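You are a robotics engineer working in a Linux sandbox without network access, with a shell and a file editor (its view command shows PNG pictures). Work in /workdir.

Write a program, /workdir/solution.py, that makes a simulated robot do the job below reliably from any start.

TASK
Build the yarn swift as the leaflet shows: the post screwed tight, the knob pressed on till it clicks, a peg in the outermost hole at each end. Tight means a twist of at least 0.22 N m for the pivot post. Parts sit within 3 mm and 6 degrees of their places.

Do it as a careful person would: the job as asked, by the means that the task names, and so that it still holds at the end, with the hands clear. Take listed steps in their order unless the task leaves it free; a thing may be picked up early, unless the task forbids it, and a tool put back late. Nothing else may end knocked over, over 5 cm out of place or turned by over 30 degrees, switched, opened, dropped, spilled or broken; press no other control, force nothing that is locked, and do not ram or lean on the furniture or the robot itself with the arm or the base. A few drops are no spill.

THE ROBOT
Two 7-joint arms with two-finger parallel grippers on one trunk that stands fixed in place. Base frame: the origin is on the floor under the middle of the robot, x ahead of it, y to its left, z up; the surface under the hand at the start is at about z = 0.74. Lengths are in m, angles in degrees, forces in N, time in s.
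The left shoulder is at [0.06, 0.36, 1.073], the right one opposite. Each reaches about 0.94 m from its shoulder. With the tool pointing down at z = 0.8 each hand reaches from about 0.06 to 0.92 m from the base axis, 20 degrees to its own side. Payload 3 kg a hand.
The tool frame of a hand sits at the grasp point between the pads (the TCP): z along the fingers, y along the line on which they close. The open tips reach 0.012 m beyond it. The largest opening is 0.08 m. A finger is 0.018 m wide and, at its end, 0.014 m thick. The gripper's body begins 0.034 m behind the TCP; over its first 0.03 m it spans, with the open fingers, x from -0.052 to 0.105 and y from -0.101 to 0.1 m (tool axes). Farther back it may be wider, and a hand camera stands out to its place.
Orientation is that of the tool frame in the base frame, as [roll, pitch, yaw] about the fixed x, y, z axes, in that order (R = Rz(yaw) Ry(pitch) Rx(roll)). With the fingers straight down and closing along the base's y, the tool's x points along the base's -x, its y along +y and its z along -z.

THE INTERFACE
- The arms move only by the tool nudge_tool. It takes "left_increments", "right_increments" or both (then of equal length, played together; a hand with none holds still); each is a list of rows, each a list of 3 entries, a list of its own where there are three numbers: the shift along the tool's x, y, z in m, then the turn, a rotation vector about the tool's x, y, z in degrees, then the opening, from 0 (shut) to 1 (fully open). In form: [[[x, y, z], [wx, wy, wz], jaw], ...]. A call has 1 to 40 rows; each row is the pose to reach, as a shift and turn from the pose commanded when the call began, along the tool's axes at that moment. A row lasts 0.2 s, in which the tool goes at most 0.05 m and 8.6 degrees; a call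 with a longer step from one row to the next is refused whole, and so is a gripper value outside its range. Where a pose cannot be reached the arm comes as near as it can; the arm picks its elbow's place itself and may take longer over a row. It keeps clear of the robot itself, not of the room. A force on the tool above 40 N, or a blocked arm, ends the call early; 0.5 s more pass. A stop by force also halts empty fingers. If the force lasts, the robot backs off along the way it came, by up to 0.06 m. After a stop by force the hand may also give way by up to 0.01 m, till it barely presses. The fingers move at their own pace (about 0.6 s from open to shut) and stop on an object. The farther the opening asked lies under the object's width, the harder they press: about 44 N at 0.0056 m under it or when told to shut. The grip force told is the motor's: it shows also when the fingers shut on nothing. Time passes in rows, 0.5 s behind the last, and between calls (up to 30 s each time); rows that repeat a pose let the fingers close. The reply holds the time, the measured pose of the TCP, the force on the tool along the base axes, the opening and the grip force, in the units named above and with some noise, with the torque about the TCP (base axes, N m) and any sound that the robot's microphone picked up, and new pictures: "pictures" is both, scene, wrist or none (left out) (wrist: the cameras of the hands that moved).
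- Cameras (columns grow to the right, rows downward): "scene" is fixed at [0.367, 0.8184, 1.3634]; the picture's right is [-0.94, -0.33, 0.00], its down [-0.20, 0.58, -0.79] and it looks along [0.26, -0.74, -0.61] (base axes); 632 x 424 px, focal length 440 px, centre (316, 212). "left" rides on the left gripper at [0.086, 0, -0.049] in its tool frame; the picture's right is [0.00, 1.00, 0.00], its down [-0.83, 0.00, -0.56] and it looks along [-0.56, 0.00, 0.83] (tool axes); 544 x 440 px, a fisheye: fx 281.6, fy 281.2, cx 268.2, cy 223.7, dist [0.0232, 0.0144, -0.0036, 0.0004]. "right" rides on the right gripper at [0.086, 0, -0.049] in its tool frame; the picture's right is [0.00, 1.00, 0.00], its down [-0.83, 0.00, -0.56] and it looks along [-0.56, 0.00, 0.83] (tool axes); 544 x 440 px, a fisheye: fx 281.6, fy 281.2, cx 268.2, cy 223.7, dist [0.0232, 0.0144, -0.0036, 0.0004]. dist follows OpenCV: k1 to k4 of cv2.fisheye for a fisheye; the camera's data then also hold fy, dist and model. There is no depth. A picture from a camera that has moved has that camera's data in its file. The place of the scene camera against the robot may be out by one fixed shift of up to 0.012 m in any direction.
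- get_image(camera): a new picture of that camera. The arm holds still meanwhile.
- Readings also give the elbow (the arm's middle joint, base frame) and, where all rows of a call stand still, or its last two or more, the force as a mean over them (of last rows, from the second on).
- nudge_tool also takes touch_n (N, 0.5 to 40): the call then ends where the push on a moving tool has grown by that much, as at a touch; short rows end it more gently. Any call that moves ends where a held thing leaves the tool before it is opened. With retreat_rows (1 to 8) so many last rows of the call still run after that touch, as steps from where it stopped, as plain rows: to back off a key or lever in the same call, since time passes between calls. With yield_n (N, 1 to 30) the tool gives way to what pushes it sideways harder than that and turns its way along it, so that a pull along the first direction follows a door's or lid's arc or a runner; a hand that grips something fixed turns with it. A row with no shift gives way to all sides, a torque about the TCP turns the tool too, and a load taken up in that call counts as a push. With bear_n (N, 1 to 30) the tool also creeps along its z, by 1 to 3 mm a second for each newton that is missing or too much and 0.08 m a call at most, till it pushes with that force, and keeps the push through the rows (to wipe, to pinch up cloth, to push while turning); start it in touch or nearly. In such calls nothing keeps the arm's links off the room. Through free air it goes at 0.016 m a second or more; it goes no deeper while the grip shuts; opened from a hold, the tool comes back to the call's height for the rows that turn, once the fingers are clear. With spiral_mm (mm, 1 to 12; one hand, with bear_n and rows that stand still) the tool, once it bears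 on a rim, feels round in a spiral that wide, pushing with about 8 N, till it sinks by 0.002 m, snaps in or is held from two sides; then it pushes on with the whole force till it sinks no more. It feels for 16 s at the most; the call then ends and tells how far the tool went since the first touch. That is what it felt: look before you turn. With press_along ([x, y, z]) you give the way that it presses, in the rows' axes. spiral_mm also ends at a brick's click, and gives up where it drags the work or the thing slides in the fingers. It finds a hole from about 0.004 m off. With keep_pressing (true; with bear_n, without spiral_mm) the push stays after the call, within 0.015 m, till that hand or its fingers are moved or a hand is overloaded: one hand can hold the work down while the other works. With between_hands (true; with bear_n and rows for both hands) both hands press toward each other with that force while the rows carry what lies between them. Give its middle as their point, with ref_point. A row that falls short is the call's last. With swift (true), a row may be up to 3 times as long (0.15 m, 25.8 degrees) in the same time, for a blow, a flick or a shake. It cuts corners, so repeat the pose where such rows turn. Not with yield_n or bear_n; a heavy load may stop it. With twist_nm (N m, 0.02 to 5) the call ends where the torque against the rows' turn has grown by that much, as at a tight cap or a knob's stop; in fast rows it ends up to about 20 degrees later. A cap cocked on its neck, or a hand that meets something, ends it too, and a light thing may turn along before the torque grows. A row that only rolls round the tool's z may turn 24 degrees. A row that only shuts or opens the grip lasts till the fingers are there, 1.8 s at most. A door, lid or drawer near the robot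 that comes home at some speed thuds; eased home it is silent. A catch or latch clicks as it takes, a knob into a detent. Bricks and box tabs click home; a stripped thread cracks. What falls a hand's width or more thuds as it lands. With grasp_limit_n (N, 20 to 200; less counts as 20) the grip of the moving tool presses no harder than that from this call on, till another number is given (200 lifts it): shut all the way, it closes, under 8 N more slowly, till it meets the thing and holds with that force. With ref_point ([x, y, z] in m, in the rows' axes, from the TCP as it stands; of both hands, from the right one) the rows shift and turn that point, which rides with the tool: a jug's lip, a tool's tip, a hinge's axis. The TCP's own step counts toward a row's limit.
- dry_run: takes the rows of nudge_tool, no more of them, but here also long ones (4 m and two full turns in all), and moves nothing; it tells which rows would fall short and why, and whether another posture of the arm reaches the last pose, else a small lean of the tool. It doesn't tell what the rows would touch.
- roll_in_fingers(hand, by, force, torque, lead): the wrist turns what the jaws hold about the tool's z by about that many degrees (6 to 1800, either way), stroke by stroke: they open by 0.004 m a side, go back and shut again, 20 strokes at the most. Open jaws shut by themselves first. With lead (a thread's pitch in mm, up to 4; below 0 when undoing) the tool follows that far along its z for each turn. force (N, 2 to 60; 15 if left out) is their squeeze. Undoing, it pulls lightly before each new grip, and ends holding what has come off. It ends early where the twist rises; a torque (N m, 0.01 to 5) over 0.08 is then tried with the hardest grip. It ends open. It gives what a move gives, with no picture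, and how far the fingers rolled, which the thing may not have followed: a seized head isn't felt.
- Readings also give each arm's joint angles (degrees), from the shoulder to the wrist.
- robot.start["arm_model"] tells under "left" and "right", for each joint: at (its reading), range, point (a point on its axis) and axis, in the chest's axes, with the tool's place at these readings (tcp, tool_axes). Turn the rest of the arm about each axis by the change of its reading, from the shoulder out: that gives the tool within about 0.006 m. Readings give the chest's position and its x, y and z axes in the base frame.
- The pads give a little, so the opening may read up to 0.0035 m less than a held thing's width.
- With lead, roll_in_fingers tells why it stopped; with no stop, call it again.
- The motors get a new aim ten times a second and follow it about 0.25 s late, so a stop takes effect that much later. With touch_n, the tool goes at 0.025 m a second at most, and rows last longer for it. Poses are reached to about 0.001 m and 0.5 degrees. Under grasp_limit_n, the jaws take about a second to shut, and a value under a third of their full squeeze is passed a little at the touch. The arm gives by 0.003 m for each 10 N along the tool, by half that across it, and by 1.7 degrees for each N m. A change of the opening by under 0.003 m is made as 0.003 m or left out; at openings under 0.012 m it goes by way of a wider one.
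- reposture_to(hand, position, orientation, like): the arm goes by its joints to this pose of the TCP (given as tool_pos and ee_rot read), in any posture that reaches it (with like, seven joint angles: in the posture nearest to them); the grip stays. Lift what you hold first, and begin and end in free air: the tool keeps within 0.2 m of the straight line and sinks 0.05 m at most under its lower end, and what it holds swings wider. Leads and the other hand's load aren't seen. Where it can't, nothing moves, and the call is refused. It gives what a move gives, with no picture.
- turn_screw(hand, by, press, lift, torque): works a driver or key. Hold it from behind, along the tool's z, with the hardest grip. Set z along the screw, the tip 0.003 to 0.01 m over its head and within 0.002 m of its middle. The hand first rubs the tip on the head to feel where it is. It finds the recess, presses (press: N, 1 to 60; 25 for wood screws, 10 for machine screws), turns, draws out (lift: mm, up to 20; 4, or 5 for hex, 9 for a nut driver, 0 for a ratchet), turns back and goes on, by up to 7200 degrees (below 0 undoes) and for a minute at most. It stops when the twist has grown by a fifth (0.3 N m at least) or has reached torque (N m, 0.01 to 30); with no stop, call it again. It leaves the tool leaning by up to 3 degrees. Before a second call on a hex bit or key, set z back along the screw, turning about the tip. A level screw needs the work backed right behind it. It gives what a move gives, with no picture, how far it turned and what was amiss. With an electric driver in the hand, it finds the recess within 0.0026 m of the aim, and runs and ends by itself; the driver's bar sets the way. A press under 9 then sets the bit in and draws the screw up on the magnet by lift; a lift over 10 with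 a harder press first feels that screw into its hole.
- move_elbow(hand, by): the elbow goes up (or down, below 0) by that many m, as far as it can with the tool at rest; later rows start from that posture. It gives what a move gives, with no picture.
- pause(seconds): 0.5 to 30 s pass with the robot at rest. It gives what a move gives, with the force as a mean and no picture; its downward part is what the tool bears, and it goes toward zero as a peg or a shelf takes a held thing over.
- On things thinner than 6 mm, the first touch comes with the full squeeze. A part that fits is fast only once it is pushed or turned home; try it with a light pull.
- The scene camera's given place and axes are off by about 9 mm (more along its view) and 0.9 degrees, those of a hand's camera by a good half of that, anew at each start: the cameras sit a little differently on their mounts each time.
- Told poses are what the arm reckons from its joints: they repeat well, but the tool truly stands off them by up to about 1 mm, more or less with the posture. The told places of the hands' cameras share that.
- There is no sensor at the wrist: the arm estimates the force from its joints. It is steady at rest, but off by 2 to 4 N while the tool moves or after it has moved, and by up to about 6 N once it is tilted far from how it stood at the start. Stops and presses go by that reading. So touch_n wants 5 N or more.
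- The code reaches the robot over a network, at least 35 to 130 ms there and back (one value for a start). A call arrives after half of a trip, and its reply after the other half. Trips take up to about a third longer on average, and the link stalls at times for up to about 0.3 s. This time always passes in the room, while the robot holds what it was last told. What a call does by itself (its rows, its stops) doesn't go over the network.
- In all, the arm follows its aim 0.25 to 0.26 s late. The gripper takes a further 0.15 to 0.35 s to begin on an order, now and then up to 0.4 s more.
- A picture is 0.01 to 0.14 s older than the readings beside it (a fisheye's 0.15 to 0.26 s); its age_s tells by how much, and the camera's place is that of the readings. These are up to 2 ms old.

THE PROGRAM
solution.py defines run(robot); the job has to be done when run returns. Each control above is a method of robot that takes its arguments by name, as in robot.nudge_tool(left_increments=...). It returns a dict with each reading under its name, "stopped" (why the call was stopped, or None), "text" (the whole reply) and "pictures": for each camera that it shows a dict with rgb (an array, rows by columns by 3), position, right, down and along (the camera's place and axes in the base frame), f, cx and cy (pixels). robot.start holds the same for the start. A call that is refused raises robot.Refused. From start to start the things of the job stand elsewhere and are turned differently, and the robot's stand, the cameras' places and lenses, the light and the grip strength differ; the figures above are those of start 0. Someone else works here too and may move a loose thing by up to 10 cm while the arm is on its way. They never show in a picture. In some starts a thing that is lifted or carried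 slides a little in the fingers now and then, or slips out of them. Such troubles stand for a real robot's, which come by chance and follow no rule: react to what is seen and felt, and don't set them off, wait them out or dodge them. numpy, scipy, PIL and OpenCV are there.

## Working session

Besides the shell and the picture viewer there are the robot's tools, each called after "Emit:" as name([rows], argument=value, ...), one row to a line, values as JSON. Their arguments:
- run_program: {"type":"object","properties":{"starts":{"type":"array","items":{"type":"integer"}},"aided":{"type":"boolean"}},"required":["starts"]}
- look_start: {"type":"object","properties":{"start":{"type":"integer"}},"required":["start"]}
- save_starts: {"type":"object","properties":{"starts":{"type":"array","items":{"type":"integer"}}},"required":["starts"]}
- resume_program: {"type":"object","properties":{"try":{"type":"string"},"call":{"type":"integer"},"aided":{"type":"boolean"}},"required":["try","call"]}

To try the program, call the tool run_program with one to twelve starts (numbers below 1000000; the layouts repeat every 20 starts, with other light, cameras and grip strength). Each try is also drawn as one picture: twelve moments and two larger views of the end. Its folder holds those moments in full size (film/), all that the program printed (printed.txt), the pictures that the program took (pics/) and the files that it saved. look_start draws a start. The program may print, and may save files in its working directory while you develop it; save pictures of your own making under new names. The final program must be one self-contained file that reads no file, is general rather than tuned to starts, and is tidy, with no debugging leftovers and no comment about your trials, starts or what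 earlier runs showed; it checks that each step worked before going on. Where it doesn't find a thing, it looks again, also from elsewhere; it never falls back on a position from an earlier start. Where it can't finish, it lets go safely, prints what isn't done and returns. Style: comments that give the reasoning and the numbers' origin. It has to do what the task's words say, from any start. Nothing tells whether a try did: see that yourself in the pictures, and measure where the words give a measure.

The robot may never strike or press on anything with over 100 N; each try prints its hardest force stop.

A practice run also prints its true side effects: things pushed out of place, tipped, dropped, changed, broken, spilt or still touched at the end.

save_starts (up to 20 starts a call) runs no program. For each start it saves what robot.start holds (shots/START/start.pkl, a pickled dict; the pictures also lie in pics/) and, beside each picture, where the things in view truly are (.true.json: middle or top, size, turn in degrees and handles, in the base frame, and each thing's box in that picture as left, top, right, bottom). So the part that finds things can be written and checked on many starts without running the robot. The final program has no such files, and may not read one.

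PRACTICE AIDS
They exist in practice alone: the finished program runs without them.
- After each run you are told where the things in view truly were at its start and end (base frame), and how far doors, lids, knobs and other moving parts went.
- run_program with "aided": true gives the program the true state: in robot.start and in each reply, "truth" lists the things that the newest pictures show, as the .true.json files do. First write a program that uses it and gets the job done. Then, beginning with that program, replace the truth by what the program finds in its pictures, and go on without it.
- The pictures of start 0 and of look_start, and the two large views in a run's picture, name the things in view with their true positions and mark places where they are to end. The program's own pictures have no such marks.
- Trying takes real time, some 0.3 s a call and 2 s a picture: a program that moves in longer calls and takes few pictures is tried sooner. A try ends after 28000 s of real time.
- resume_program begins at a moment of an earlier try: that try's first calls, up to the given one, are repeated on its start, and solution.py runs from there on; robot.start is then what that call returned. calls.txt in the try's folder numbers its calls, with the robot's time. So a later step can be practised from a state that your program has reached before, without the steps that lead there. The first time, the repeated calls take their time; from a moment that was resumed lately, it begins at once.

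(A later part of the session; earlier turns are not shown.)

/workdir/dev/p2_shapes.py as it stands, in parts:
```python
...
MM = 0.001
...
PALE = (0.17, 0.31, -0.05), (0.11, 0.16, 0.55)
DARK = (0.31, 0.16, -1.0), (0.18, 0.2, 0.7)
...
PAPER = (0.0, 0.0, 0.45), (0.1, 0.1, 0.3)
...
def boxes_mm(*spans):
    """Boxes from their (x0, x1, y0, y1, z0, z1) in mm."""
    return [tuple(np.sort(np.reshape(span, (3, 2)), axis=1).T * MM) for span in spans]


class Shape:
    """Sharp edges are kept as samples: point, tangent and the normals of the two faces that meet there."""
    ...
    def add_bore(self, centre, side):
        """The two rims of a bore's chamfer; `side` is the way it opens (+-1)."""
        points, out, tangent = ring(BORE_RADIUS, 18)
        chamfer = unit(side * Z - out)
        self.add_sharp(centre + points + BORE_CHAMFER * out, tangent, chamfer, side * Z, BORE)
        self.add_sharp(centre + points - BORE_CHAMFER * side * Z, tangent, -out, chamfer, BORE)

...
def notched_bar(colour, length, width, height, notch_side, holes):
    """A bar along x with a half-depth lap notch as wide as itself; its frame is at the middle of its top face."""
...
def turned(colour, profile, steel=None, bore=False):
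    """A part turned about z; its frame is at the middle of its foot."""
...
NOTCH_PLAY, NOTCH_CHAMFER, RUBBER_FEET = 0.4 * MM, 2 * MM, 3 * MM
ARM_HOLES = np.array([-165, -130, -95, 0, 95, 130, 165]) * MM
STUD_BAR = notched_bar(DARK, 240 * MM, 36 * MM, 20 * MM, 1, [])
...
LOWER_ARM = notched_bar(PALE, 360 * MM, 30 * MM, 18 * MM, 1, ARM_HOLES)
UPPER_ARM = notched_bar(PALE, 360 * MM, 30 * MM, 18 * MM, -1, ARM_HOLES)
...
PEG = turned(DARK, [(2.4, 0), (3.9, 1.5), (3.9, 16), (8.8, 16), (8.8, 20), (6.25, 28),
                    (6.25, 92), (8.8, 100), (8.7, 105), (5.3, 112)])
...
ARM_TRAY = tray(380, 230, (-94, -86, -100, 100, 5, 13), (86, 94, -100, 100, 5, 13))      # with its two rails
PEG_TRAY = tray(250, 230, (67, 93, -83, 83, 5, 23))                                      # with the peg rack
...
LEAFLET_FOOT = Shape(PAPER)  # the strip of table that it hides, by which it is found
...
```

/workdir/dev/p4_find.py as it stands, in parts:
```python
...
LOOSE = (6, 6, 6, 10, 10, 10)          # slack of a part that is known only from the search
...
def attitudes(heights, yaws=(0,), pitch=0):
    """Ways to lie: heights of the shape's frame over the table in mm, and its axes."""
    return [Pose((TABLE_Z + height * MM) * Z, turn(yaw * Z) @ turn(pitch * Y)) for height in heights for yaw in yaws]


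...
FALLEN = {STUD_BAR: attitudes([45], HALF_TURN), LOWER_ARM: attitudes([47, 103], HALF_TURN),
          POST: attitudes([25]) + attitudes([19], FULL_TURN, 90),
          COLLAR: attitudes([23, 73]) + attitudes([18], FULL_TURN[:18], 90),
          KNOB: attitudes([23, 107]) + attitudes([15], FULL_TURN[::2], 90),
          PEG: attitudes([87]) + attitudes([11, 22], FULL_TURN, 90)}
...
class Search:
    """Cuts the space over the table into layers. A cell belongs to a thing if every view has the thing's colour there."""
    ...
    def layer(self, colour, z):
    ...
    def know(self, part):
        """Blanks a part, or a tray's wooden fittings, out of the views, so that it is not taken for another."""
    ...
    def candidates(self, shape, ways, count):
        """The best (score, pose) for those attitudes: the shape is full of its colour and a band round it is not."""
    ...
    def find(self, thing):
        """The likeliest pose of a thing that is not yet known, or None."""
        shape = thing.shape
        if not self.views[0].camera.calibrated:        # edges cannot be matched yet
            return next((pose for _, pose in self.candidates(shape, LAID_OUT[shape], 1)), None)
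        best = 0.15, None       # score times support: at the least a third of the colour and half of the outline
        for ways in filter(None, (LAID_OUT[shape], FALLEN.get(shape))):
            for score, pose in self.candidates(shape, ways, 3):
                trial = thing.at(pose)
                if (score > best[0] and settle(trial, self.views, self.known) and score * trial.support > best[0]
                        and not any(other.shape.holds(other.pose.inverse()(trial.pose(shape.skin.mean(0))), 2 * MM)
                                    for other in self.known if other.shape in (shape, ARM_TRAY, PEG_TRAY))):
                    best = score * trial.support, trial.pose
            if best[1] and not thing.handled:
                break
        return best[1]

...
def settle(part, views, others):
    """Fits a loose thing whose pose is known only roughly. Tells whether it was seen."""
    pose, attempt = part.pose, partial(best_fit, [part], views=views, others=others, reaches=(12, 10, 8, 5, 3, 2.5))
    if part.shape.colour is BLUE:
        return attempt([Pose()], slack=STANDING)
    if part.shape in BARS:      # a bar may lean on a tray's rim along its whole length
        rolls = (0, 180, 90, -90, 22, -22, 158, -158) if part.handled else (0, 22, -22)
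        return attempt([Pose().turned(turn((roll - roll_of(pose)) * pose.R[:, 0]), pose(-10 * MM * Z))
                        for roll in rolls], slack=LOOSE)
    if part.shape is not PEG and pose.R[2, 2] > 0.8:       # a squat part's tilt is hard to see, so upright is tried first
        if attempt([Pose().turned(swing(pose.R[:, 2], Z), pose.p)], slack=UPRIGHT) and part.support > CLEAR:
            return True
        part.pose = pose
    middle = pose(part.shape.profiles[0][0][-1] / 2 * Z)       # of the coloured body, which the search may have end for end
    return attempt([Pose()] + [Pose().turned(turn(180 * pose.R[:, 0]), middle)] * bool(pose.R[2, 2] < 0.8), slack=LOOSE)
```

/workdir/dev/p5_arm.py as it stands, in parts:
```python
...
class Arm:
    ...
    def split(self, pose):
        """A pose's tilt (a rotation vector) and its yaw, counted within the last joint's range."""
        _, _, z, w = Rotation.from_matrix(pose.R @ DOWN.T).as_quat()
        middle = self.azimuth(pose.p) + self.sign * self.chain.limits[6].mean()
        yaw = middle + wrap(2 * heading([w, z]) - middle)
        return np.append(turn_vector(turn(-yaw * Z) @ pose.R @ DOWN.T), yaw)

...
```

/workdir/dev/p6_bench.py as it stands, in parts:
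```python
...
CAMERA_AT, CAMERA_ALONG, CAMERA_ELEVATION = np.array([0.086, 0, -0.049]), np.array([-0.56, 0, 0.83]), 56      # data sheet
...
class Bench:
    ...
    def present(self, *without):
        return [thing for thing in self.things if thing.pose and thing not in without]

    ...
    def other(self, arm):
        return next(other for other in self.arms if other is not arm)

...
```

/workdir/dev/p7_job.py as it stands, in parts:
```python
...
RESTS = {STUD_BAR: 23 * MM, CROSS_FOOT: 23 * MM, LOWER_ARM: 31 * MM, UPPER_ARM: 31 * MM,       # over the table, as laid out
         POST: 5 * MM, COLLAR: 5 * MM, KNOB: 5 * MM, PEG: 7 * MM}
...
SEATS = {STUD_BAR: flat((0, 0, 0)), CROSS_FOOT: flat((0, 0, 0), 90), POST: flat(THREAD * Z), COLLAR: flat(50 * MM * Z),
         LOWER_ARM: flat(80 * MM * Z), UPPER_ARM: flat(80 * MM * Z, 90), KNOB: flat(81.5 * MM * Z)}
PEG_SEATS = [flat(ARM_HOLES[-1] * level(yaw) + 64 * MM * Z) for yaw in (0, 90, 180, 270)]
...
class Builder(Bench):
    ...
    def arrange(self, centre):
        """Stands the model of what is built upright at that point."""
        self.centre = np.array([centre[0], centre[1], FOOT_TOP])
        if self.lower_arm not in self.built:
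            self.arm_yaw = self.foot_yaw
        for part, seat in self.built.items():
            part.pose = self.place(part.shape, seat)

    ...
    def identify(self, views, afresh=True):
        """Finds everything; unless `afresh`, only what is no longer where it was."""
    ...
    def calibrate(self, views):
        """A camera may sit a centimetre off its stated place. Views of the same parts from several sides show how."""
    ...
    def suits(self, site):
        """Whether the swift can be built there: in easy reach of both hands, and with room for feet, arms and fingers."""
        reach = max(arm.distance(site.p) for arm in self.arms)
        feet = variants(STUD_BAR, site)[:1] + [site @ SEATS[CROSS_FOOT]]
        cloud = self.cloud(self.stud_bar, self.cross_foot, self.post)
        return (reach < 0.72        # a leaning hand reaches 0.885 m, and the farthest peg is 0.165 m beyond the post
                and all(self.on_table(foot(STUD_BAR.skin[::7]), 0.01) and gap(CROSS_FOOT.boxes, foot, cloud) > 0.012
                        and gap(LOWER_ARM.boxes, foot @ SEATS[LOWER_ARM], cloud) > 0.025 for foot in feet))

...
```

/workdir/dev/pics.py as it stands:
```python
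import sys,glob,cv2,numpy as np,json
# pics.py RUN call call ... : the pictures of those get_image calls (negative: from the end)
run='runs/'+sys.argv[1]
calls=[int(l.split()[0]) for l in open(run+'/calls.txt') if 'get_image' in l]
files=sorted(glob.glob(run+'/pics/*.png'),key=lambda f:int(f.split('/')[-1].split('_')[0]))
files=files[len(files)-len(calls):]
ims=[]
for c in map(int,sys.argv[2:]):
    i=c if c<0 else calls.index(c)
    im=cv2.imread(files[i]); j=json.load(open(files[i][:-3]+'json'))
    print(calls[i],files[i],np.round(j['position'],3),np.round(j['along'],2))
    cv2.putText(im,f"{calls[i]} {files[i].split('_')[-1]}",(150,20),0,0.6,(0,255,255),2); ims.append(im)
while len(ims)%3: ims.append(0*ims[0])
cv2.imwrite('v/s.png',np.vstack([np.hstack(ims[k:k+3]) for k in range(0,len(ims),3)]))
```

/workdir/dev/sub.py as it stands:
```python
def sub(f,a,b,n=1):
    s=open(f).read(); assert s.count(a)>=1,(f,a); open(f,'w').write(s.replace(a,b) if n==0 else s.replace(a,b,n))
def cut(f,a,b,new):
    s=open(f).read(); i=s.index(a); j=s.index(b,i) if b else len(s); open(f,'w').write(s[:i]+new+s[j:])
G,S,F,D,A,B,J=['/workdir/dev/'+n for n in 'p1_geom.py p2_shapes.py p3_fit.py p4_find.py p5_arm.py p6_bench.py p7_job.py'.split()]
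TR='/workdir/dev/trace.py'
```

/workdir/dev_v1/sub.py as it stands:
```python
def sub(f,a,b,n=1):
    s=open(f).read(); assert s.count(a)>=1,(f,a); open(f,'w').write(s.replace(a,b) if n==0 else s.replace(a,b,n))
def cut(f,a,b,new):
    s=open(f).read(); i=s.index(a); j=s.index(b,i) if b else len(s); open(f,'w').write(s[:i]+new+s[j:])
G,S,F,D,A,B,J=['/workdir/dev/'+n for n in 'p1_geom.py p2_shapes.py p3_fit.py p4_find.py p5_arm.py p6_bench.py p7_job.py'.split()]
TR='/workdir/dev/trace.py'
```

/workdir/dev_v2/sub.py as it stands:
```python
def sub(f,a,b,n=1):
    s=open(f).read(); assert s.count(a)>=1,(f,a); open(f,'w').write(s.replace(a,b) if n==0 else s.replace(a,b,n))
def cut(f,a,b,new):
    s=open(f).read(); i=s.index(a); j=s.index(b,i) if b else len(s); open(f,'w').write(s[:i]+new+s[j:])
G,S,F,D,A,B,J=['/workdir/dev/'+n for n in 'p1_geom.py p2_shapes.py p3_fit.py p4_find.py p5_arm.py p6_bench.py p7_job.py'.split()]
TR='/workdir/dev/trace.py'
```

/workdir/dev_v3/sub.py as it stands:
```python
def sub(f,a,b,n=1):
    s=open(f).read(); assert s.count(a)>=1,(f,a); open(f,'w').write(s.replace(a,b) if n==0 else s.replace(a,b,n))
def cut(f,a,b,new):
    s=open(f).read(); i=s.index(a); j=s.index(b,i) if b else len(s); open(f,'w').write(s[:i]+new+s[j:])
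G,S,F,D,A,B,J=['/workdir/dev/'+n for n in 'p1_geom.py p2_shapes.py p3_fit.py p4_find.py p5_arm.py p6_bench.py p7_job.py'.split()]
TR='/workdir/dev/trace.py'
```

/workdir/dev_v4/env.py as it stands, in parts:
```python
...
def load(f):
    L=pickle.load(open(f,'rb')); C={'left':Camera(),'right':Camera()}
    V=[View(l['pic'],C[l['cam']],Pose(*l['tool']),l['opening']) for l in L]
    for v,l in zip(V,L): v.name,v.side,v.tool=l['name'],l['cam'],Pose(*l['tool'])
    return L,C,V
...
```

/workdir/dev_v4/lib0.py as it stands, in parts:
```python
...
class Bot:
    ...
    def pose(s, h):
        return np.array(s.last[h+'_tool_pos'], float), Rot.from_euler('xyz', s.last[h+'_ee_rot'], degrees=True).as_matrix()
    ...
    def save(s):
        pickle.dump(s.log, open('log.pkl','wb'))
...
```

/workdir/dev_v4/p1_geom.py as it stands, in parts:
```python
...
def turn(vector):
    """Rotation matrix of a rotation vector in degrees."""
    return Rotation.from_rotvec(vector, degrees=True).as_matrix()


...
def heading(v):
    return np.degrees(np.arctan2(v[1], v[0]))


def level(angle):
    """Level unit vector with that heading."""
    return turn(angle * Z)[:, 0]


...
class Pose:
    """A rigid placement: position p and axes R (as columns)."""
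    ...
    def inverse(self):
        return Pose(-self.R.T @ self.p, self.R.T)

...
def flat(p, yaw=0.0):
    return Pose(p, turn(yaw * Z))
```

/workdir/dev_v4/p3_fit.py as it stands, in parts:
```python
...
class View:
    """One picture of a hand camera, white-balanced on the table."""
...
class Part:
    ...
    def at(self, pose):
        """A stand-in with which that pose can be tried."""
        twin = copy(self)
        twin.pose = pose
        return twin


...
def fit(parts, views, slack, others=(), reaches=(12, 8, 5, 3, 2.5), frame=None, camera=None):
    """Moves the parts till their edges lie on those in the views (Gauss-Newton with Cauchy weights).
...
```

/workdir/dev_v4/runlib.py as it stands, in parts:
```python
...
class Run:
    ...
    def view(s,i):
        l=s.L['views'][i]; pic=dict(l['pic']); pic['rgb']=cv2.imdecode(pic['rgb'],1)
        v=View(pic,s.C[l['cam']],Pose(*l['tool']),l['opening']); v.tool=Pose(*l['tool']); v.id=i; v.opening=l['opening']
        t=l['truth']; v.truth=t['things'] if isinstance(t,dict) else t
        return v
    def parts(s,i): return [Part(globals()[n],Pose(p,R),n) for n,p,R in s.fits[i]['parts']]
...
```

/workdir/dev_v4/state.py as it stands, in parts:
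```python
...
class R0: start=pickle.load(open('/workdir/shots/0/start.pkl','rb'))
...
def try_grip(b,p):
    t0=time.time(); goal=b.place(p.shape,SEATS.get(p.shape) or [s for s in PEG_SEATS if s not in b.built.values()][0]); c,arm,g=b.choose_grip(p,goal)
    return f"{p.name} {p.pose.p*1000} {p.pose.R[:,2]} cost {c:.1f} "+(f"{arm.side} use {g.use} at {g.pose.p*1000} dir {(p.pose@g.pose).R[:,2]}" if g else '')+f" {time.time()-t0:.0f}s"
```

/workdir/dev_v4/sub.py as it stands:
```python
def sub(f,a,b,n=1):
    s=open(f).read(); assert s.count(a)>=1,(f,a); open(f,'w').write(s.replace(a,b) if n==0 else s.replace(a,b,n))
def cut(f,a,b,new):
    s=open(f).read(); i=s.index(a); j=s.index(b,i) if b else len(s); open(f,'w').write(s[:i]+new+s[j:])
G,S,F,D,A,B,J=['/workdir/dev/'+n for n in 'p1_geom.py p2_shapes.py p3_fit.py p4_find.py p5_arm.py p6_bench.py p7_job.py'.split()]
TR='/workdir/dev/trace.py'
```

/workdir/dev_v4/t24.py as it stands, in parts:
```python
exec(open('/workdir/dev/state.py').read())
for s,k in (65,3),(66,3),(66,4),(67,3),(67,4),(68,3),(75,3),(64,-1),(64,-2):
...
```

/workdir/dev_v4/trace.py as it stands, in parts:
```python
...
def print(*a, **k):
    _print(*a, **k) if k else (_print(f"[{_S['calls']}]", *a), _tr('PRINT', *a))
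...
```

```bash
cd /workdir && cat dev/env.py | head -30 && cat > dev/t41.py <<'EOF'
exec(open('/workdir/dev/runlib.py').read())
# measure each hole of the arms, with the outline alone fixing the bar
res={}
for d in sorted(glob.glob('/workdir/runs/031_*')):
    r=Run(d)
    V=[r.view(i) for i in range(20)]
    fs=[i for i,f in enumerate(r.fits) if f['who'][0]=='calibrate']
    P=r.parts(fs[-1])
    for p in P:
        if p.shape in (LOWER_ARM,UPPER_ARM):
            W=[v for v in V if np.linalg.norm(v.pose.p-p.pose.p)<.36]
            bare=Part(notched_bar(PALE,.36,.03,.018,1 if p.shape is LOWER_ARM else -1,[]),p.pose)
            others=[q for q in P if q is not p]
            if fit([bare],W,(1,1,1,1,1,1),others,reaches=(4,3,2.5))<.7: continue
            off={}
            for x in (-165,-130,-95,95,130,165):
                s=Shape(PALE); s.add_bore(np.zeros(3),1); s.boxes=boxes_mm((-1,1,-1,1,-9,-8))
                h=Part(s,bare.pose@Pose(x*MM*X))
                fit([h],W,(5,5,.01,.01,.01,.01),others,reaches=(5,4,3,2.5),frame=h.pose)
                if h.detail>.6: off[x]=(bare.pose.inverse()@h.pose).p[0]*1000
            for x in (95,130,165):
                if x in off and -x in off: res.setdefault(x,[]).append((off[x]-off[-x])/2)
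for x,v in res.items(): print(x,len(v),np.median(v).round(2),np.std(v).round(2))
EOF
python dev/t41.py; grep -h -B0 "sink" runs/031_start8[0-3]/trace.txt | cut -c1-110 | tail -22
```

```text
import glob,os,time
for f in sorted(glob.glob('/workdir/dev/p[0-9]_*.py'))+['/workdir/dev/dbg.py']:
    exec(compile(open(f).read(),f,'exec'))
def things_of(L):
    T=[]
    for l in L:
        tr=l['truth']; tr=tr['things'] if isinstance(tr,dict) else tr
        for t in tr:
            if not any(u['name']==t['name'] and np.allclose(u['centre'],t['centre'],atol=.003) for u in T): T.append(t)
    return T
DATA=sorted(glob.glob('/workdir/data/s*.pkl'))
def load(f):
    L=pickle.load(open(f,'rb')); C={'left':Camera(),'right':Camera()}
    V=[View(l['pic'],C[l['cam']],Pose(*l['tool']),l['opening']) for l in L]
    for v,l in zip(V,L): v.name,v.side,v.tool=l['name'],l['cam'],Pose(*l['tool'])
    return L,C,V
def tray_part(t):
    c=[*t['centre'][:2],.74]
    return Part(ARM_TRAY,flat(c,t['yaw']+90)) if 'arm tray' in t['name'] else Part(PEG_TRAY,flat(c,t['yaw']+90))
def load_cal(f):
    M=pickle.load(open('/workdir/data/mounts.pk','rb'))
    L=pickle.load(open(f,'rb')); C={'left':Camera(),'right':Camera()}
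    for s in C: C[s].mount=Pose(*M[f,s]); C[s].calibrated=True
    V=[View(l['pic'],C[l['cam']],Pose(*l['tool']),l['opening']) for l in L]
    for v,l in zip(V,L): v.name,v.side,v.tool=l['name'],l['cam'],Pose(*l['tool'])
    return L,C,V
--
[390 t806 c101] sink short -0.1 lag -0.1 err [0.4 0.4] [ 511.1 -136.1  916.1] y144.9 up[-0.8  0.6] j [ -8.2   
--
[65 t169 c61] sink short 0.9 lag 0.9 err [ 0.  -0.4] [560.8 -92.8 757.6] y-177.1 up[-0.1 -0.3] j [35.6 48.5  7
--
[82 t201 c63] sink short 1.1 lag 1.1 err [-0.2 -0.1] [524.9 -94.3 838.6] y-177.2 up[0.6 0. ] j [  2.7  22.8  2
--
[212 t478 c68] sink short 0.8 lag 0.8 err [-0.2 -0.1] [523.5 -95.2 827.7] y-102.6 up[-0.4 -0.2] j [ 11.5  23. 
--
[239 t525 c69] sink short 1.0 lag 1.0 err [ 0.7 -0.2] [ 524.7 -128.3  837.2] y92.3 up[0.2 0. ] j [ 37.5  39.4 
--
[263 t562 c70] sink short 1.0 lag 1.0 err [0.3 0.7] [555.8 -94.5 837.7] y-177.9 up[-0.   0.1] j [43.4 38.7 -1.
--
[283 t600 c73] sink short 1.2 lag 1.2 err [0.7 0.3] [524.1 -95.1 866.9] y-177.9 up[-0.1 -0.2] j [  4.4  18.4  
--
[313 t662 c82] sink short 0.3 lag 0.3 err [-0.1  0.4] [687.7 -89.3 912.1] y152.3 up[-0.9  0.6] j [  6.7  35.3 
--
[329 t693 c87] sink short -0.4 lag -0.4 err [-0.1 -0.7] [516.7  67.9 914.3] y137.4 up[-0.4  0.3] j [ 15.9  27.
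--
[345 t722 c91] sink short 0.3 lag 0.3 err [-0.3  0.1] [ 531.5 -259.7  911.5] y138.1 up[-1.2  0.9] j [ -7.6   4
--
[361 t750 c95] sink short 0.6 lag 0.6 err [ 0.6 -0.2] [ 359.8 -103.5  913.1] y137.7 up[-0.2  0.8] j [  4.4 -12Traceback (most recent call last):
  File "/workdir/dev/t41.py", line 19, in <module>
    fit([h],W,(5,5,.01,.01,.01,.01),others,reaches=(5,4,3,2.5),frame=h.pose)
    ~~~^^^^^^^^^^^^^^^^^^^^^^^^^^^^^^^^^^^^^^^^^^^^^^^^^^^^^^^^^^^^^^^^^^^^^
  File "/workdir/dev/p3_fit.py", line 180, in fit
    edges = visible_edges(part, view, scene)
  File "/workdir/dev/p3_fit.py", line 117, in visible_edges
    keep = view.shows(world)
  File "/workdir/dev/p3_fit.py", line 54, in shows
    return sample(self.open, self.project(points)) > 0
           ~~~~~~^^^^^^^^^^^^^^^^^^^^^^^^^^^^^^^^^
  File "/workdir/dev/p3_fit.py", line 64, in sample
    rows = np.ascontiguousarray(uv.reshape(len(uv), -1, 2), np.float32)
                                ~~~~~~~~~~^^^^^^^^^^^^^^^^
ValueError: cannot reshape array of size 0 into shape (0,newaxis,2)
```

```bash
cd /workdir && sed -i 's/fit(\[h\],W,/fit([h],[v for v in W if len(s.edges(h.pose.inverse()(v.pose.p))[0])],/' dev/t41.py && python dev/t41.py
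```

```text
Traceback (most recent call last):
  File "/workdir/dev/t41.py", line 19, in <module>
    fit([h],[v for v in W if len(s.edges(h.pose.inverse()(v.pose.p))[0])],(5,5,.01,.01,.01,.01),others,reaches=(5,4,3,2.5),frame=h.pose)
    ~~~^^^^^^^^^^^^^^^^^^^^^^^^^^^^^^^^^^^^^^^^^^^^^^^^^^^^^^^^^^^^^^^^^^^^^^^^^^^^^^^^^^^^^^^^^^^^^^^^^^^^^^^^^^^^^^^^^^^^^^^^^^^^^^^^^
  File "/workdir/dev/p3_fit.py", line 180, in fit
    edges = visible_edges(part, view, scene)
  File "/workdir/dev/p3_fit.py", line 117, in visible_edges
    keep = view.shows(world)
  File "/workdir/dev/p3_fit.py", line 54, in shows
    return sample(self.open, self.project(points)) > 0
           ~~~~~~^^^^^^^^^^^^^^^^^^^^^^^^^^^^^^^^^
  File "/workdir/dev/p3_fit.py", line 64, in sample
    rows = np.ascontiguousarray(uv.reshape(len(uv), -1, 2), np.float32)
                                ~~~~~~~~~~^^^^^^^^^^^^^^^^
ValueError: cannot reshape array of size 0 into shape (0,newaxis,2)
```

```bash
cd /workdir && sed -i 's/if len(s.edges(h.pose.inverse()(v.pose.p))\[0\])\]/if unit(h.pose.inverse()(v.pose.p))[2]>.6]/' dev/t41.py && python dev/t41.py
```

```text
95 20 93.27 0.27
130 18 128.39 0.24
165 17 163.57 0.27
```

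```bash
cd /workdir
python - <<'EOF'
exec(open('dev/sub.py').read())
sub(S,"[-165, -130, -95, 0, 95, 130, 165]","[-163, -128, -93, 0, 93, 128, 163]")
sub(J,"the farthest peg is 0.165 m beyond","the farthest peg is 0.163 m beyond")
EOF
cat > dev/raw.py <<'EOF'
# views of an untraced run, from its pics folder
exec(open('/workdir/dev/state.py').read())
import json
class Raw:
    def __init__(s,run):
        run='/workdir/runs/'+run
        s.calls=[int(l.split()[0]) for l in open(run+'/calls.txt') if 'get_image' in l]
        f=sorted(glob.glob(run+'/pics/*.png'),key=lambda f:int(f.split('/')[-1].split('_')[0])); s.files=f[len(f)-len(s.calls):]
        s.b=Builder(R0); s.C={a.side:a.camera for a in s.b.arms}
        for a in s.b.arms: a.aim=a.pose=a.rest
        cache=run+'/cal.pk'; b=s.b
        if not os.path.exists(cache):
            V=[s.view(c) for c in s.calls[:20]]; rest=iter(V[8:])
            b.identify(V[:8]); b.look=lambda *a,**k:[next(rest)]; b.calibrate(V[:8]); del b.look
            pickle.dump(({k:(c.mount.p,c.mount.R,c.tint) for k,c in s.C.items()},[(t.pose.p,t.pose.R) for t in b.things],b.table),open(cache,'wb'))
        cams,poses,b.table=pickle.load(open(cache,'rb'))
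        for k,(p,R,t) in cams.items(): s.C[k].mount,s.C[k].tint,s.C[k].calibrated=Pose(p,R),t,True
        for t,p in zip(b.things,poses): t.pose=Pose(*p)
    def view(s,call,opening=.08):
        f=s.files[s.calls.index(call)]; j=json.load(open(f[:-3]+'json')); j['rgb']=cv2.imread(f)[...,::-1]
        cam=Pose(j['position'],Rotation.from_matrix(np.column_stack([j['right'],j['down'],j['along']])).as_matrix())
        rel=Pose(CAMERA_AT,Rotation.from_matrix(np.column_stack([[0,1,0],[-.83,0,-.56],[-.56,0,.83]])).as_matrix())
        return View(j,s.C[f.split('_')[-1][:-4]],cam@rel.inverse(),opening)
    def views(s,a,b): return [s.view(c) for c in s.calls if a<=c<=b]
    def finish(s,centre,foot_yaw,arm_yaw):
        b=s.b
        for p in b.things:
            if p.shape in RESTS: p.handled,p.home=True,p.pose
        b.built={p:SEATS[p.shape] for p in (b.stud_bar,b.cross_foot,b.post,b.collar,b.lower_arm,b.upper_arm,b.knob)}
        b.built[b.post]=flat((0,0,0)); b.built.update(zip(b.pegs,PEG_SEATS)); b.screwing=3; b.sounds.append('heard snap')
        b.foot_yaw,b.arm_yaw=foot_yaw,arm_yaw; b.arrange(centre); return b
def pegs(b): return '\n'.join(f"   {'B' if p in b.built else ' '} {p.pose and p.pose([0,0,.056])*1000} up {p.pose and p.pose.R[:,2]*100} {p.support:.2f}" for p in b.pegs)
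EOF
cat > dev/t42.py <<'EOF'
exec(open('/workdir/dev/raw.py').read())
r=Raw('035_start136'); b=r.finish((.563,.056),-103,77)
for c,f in zip(r.calls,r.files):
    if 370<c<560: j=json.load(open(f[:-3]+'json')); print(c,f.split('_')[-1][0],np.int32(np.array(j['position'])*100),end='; ')
print(); print(pegs(b)); del b.built[b.pegs[1]]
b.identify(r.views(382,397),afresh=False); print(pegs(b))
b.identify(r.views(405,420),afresh=True); print(pegs(b))
EOF
python dev/t42.py
```

```text
373 l [ 53  24 107]; 375 l [ 38   0 107]; 377 l [38 24 98]; 379 l [24  7 98]; 382 l [ 63   2 112]; 384 l [ 36  18 112]; 386 l [ 63  38 112]; 388 l [ 37  52 112]; 391 r [ 63  -9 112]; 393 r [ 36 -25 112]; 395 r [ 63 -45 112]; 397 r [ 37 -59 112]; 400 l [56 14 94]; 402 l [46 -1 94]; 405 l [ 61   9 112]; 407 l [ 34  25 112]; 409 l [ 61  45 112]; 411 l [ 35  59 112]; 414 r [ 61  -2 112]; 416 r [ 34 -18 112]; 418 r [ 61 -38 112]; 420 r [ 35 -52 112]; 422 r [ 55 -22  96]; 424 r [ 56 -41  96]; 428 l [ 64   6 112]; 430 l [ 37  22 112]; 432 l [ 64  42 112]; 434 l [ 38  55 112]; 437 r [ 64  -5 112]; 439 r [ 37 -21 112]; 441 r [ 64 -41 112]; 443 r [ 38 -55 112]; 446 l [67 14 97]; 448 l [56 -4 97]; 451 l [ 63   2 112]; 453 l [ 36  18 112]; 455 l [ 63  38 112]; 457 l [ 37  53 112]; 462 r [ 63  -9 112]; 464 r [ 36 -25 112]; 466 r [ 63 -45 112]; 468 r [ 37 -58 112]; 471 l [55 15 93]; 473 l [45  0 93]; 476 l [ 61   9 112]; 478 l [ 34  25 112]; 480 l [ 61  45 112]; 482 l [ 35  59 112]; 485 r [ 61  -2 112]; 487 r [ 34 -18 112]; 489 r [ 61 -38 112]; 491 r [ 35 -52 112]; 493 r [37 -6 98]; 496 r [ 47 -25  98]; 499 l [45 18 93]; 501 l [34  2 93]; 504 l [ 63   2 112]; 506 l [ 36  18 112]; 508 l [ 63  38 112]; 510 l [ 37  52 112]; 513 r [ 63  -9 112]; 515 r [ 36 -25 112]; 517 r [ 63 -45 112]; 519 r [ 37 -58 112]; 522 l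 [45 17 93]; 524 l [34  2 93]; 527 l [ 61   9 112]; 529 l [ 34  25 112]; 531 l [ 61  45 112]; 533 l [ 35  58 112]; 538 r [ 61  -2 112]; 540 r [ 34 -18 112]; 542 r [ 61 -38 112]; 544 r [ 35 -52 112]; 547 l [47 35 98]; 549 l [41 14 98]; 551 l [37 13 94]; 553 l [23  1 93]; 556 l [ 63   2 112]; 558 l [ 36  18 112]; 
   B [599.7 214.8 883. ] up [  0.   0. 100.] 0.83
   B [404.2  92.7 883. ] up [  0.   0. 100.] 0.91
   B [ 526.3 -102.8  883. ] up [  0.   0. 100.] 0.85
   B [721.8  19.3 883. ] up [  0.   0. 100.] 0.75
   B [598.6 214.  883. ] up [  0.   0. 100.] 0.90
     [496.3  57.  747.3] up [ 96.7 -25.5   0.3] 0.91
   B [ 526.4 -103.9  883. ] up [  0.   0. 100.] 0.93
   B [721.4  18.9 883. ] up [  0.   0. 100.] 0.98
   B [598.4 214.1 883. ] up [  0.   0. 100.] 0.92
     [496.6  57.1 746.6] up [ 97.4 -22.8   0.6] 0.91
   B [ 526.1 -103.8  883. ] up [  0.   0. 100.] 0.95
   B [721.2  19.1 883. ] up [  0.   0. 100.] 0.96
```

```bash
cd /workdir && python - <<'EOF'
exec(open('dev/sub.py').read())
sub(D,"for other in self.known if other.shape in (shape, ARM_TRAY, PEG_TRAY))):","for other in self.known if shape is PEG or other.shape in (shape, ARM_TRAY, PEG_TRAY))):")
sub(D,"""    if part.shape is not PEG and pose.R[2, 2] > 0.8:       # a squat part's tilt is hard to see, so upright is tried first
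""","""    if part.shape is PEG and pose.R[2, 2] > 0.8:       # a jolt can leave it aslant and half out of its hole
        slants = [Pose(6 * MM * Z).turned(turn(15 * level(yaw)), pose.p) for yaw in range(0, 360, 60) if part.handled]
        return attempt([Pose()] + slants, slack=LOOSE)
    if pose.R[2, 2] > 0.8:       # a squat part's tilt is hard to see, so upright is tried first
""")
EOF
cat > dev/t42.py <<'EOF'
exec(open('/workdir/dev/raw.py').read())
r=Raw('035_start136'); b=r.finish((.563,.056),-103,77)
del b.built[b.pegs[1]]; p=b.pegs[1]
b.identify(r.views(382,397),afresh=False); print(pegs(b)); print(try_grip(b,p))
b.identify(r.views(405,420),afresh=True); print(pegs(b))
for a,c,f in (428,443,0),(451,468,1),(476,491,0),(504,519,0):
    b.identify(r.views(a,c),afresh=f); print(a,b.arm_yaw);print(pegs(b))
print(settle(p,r.views(522,524),b.present()),try_grip(b,p))
pickle.dump((p.pose.p,p.pose.R),open('/tmp/peg136.pk','wb'))
EOF
python dev/t42.py; python dev/pics.py 035_start136 446 448 471 473 499 501
```

```text
   B [598.6 214.  883. ] up [  0.   0. 100.] 0.90
     [399.4  76.  890.3] up [ -9.5 -33.6  93.7] 0.00
   B [ 526.4 -103.9  883. ] up [  0.   0. 100.] 0.93
   B [721.4  18.9 883. ] up [  0.   0. 100.] 0.98
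peg [404.7  94.8 837.8] [-0.1 -0.3  0.9] cost 0.7 left use 0 at [ 0.  0. 82.] dir [ 0.1  0.3 -0.9] 1s
   B [598.3 214.1 883. ] up [  0.   0. 100.] 0.92
     [399.2  75.8 891.1] up [ -9.7 -33.8  93.6] 0.00
   B [ 526.1 -103.8  883. ] up [  0.   0. 100.] 0.95
   B [721.2  19.1 883. ] up [  0.   0. 100.] 0.95
428 77.37334805215522
   B [598.  214.7 883. ] up [  0.   0. 100.] 1.00
     [399.4  77.1 891.5] up [ -9.7 -32.3  94.1] 0.00
   B [ 526.7 -103.4  883. ] up [  0.   0. 100.] 0.97
     [721.6  17.4 883.3] up [  0.7   0.  100. ] 0.22
451 77.32366411004595
   B [598.  214.9 883. ] up [  0.   0. 100.] 0.91
     [399.1  76.5 890.7] up [ -9.6 -33.7  93.7] 0.00
   B [ 526.4 -103.2  883. ] up [  0.   0. 100.] 0.94
     [721.9  18.2 882. ] up [  0.5   0.3 100. ] 0.22
476 77.25824487596132
   B [597.8 214.6 883. ] up [  0.   0. 100.] 0.95
     [398.8  77.4 892.5] up [ -9.7 -31.   94.6] 0.00
   B [ 525.9 -103.4  883. ] up [  0.   0. 100.] 0.97
     [721.1  17.9 883.3] up [  1.    0.1 100. ] 0.22
504 93.82635228850965
   B [551.9 218.8 883. ] up [  0.   0. 100.] 0.99
     None up None 0.00
   B [ 573.7 -106.5  883. ] up [  0.   0. 100.] 0.96
     [725.6  69.2 883.3] up [  0.2   0.5 100. ] 0.22
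446 runs/035_start136/pics/495_left.png [0.676 0.146 0.974] [ 0.01 -0.5  -0.86]
448 runs/035_start136/pics/497_left.png [ 0.566 -0.049  0.973] [ 0.43  0.26 -0.86]
471 runs/035_start136/pics/522_left.png [0.556 0.151 0.938] [-0.03 -0.5  -0.87]
473 runs/035_start136/pics/524_left.png [ 0.452 -0.006  0.938] [ 0.45  0.23 -0.86]
499 runs/035_start136/pics/551_left.png [0.454 0.18  0.939] [-0.06 -0.5  -0.86]
501 runs/035_start136/pics/553_left.png [0.34  0.029 0.939] [ 0.47  0.2  -0.86]Traceback (most recent call last):
  File "/workdir/dev/t42.py", line 8, in <module>
    print(settle(p,r.views(522,524),b.present()),try_grip(b,p))
          ~~~~~~^^^^^^^^^^^^^^^^^^^^^^^^^^^^^^^^
  File "/workdir/dev/p4_find.py", line 134, in settle
    if part.shape is PEG and pose.R[2, 2] > 0.8:       # a jolt can leave it aslant and half out of its hole
                             ^^^^^^
AttributeError: 'NoneType' object has no attribute 'R'
```

View /workdir/v/s.png

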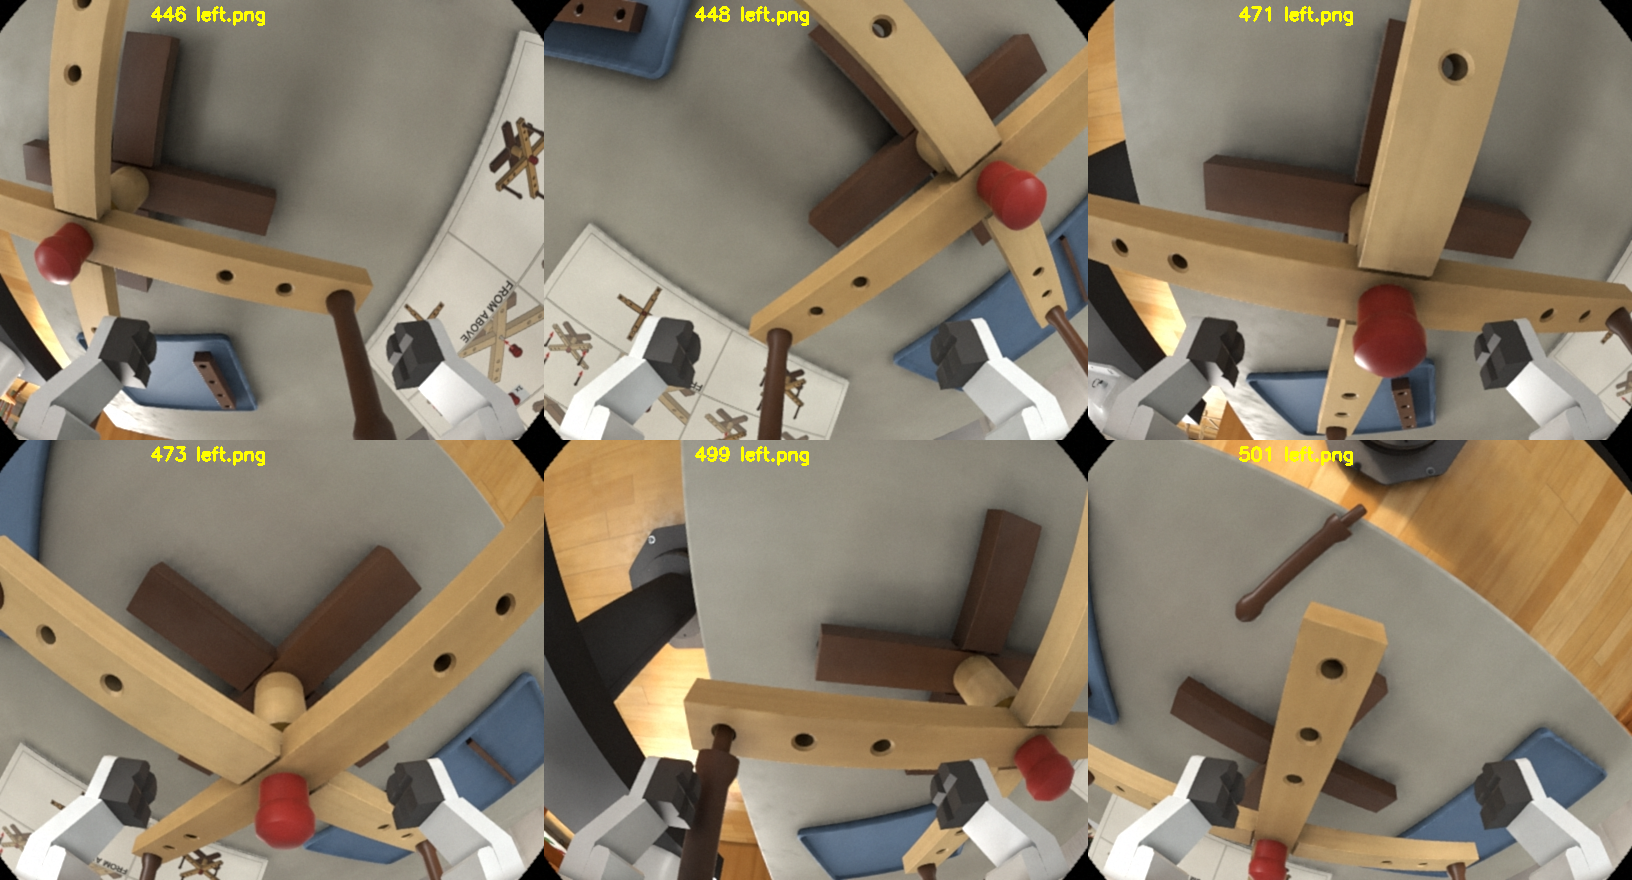

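```bash
cd /workdir && cat > dev/t43.py <<'EOF'
exec(open('/workdir/dev/raw.py').read())
r=Raw('035_start136'); b=r.finish((.563,.056),-103,94)
print('first',b.leaflet.pose.p*1000,heading(b.leaflet.pose.R[:,0]))
ov=[c for c,f in zip(r.calls,r.files) if json.load(open(f[:-3]+'json'))['position'][2]>1.115]
for k in range(0,8*8,8):
    s=Search([r.view(c) for c in ov[k:k+8]])
    print(ov[k],[(round(float(sc),2),np.int32(p.p[:2]*1000),round(heading(p.R[:,0]))) for sc,p in s.candidates(LEAFLET_FOOT, attitudes([0], range(-60, 61, 3)), 3)])
del b.built[b.pegs[1]]; p=b.pegs[1]
ims=[]
for k in 6,7,8:
    V=[r.view(c) for c in ov[8*k:8*k+8]]; s=Search(V)
    for q in list(b.built)+[t for t in b.things if t.shape in (PEG_TRAY,ARM_TRAY)]: s.know(q)
    for sc,pose in s.candidates(PEG,FALLEN[PEG],6):
        t=p.at(pose); ok=settle(t,V,s.known); print(ov[8*k],round(float(sc),2),pose([0,0,.056])*1000,pose.R[:,2],ok,round(t.support,2),t.pose([0,0,.056])*1000)
    im=np.dstack([s.layer(DARK,.744+.008)*255,s.table*60,s.layer(PAPER,.744)*255]).clip(0,255).astype(np.uint8); ims.append(im)
ims+=[r.view(c).rgb for c in (ov[48],ov[49],ov[53])]
save(ims)
EOF
python dev/t43.py
```

```text
first [858.  16. 740.] -9.0
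3 [(0.33, array([858,  19], dtype=int32), -12), (0.24, array([849,  25], dtype=int32), -9), (0.18, array([1080,  -85], dtype=int32), 45)]
382 [(0.3, array([858,  16], dtype=int32), -12), (0.26, array([1002,  -49], dtype=int32), -60), (0.21, array([1023,  115], dtype=int32), 60)]
405 [(0.28, array([861,  16], dtype=int32), -12), (0.24, array([1008,  112], dtype=int32), 60), (0.2, array([852,  22], dtype=int32), -9)]
428 [(0.31, array([858,  19], dtype=int32), -12), (0.22, array([849,  25], dtype=int32), -9), (0.18, array([900, -70], dtype=int32), 15)]
451 [(0.32, array([858,  16], dtype=int32), -12), (0.25, array([1002,  -49], dtype=int32), -60), (0.23, array([849,  22], dtype=int32), -9)]
476 [(0.29, array([861,  19], dtype=int32), -12), (0.24, array([1008,  112], dtype=int32), 60), (0.21, array([852,  25], dtype=int32), -9)]
504 [(0.35, array([858,  13], dtype=int32), -12), (0.26, array([1005,  -46], dtype=int32), -60), (0.24, array([849,  19], dtype=int32), -9)]
527 [(0.3, array([858,  10], dtype=int32), -12), (0.23, array([1008,  112], dtype=int32), 60), (0.21, array([849,  16], dtype=int32), -9)]
504 0.65 [499.9  49.7 751. ] [-1.   0.2  0. ] True 0.8 [498.   54.6 749.4]
504 0.65 [487.1  54.3 751. ] [ 1.  -0.2  0. ] True 0.86 [496.4  55.5 748.9]
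504 0.63 [475.1  54.3 751. ] [ 1.  -0.2  0. ] True 0.8 [496.2  55.  749.3]
504 0.55 [490.4  47.2 751. ] [-0.9  0.3  0. ] True 0.82 [496.4  55.2 749. ]
504 0.53 [448.1  60.3 751. ] [ 1.  -0.2  0. ] False 0.0 [448.1  60.3 751. ]
504 0.53 [502.4  44.2 751. ] [-0.9  0.3  0. ] True 0.87 [500.7  54.7 748.6]
527 0.37 [401.5   2.  751. ] [-0.9  0.5  0. ] True 0.98 [391.9   5.8 749.8]
527 0.3 [403.4   5.2 751. ] [-0.9  0.3  0. ] True 0.98 [391.9   5.7 749.8]
527 0.29 [410.5  -4.  751. ] [-0.9  0.5  0. ] True 0.82 [402.9   0.  749.8]
527 0.27 [738.7 425.1 751. ] [0.2 1.  0. ] True 0.72 [735.8 416.5 748.9]
527 0.27 [412.4  -0.8 751. ] [-0.9  0.3  0. ] True 0.82 [402.9   0.1 749.8]
527 0.25 [726.7 434.9 751. ] [ 0.2 -1.   0. ] True 0.6 [737.1 428.5 749.1]
556 0.41 [538.4  38.2 751. ] [-0.9  0.3  0. ] True 0.85 [537.6  48.1 746.5]
556 0.38 [536.5  32.  751. ] [-0.9  0.5  0. ] True 0.7 [533.5  43.2 753.1]
556 0.38 [541.9  46.7 751. ] [-1.   0.2  0. ] True 0.88 [535.1  48.7 746.4]
556 0.36 [526.6  41.8 751. ] [ 0.9 -0.3  0. ] True 0.85 [523.6  47.8 748.9]
556 0.35 [487.1  51.3 751. ] [ 1.  -0.2  0. ] True 0.81 [496.6  56.4 747.8]
556 0.35 [527.1  28.  751. ] [-0.8  0.6  0. ] True 0.64 [531.3  42.3 754.2]
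```

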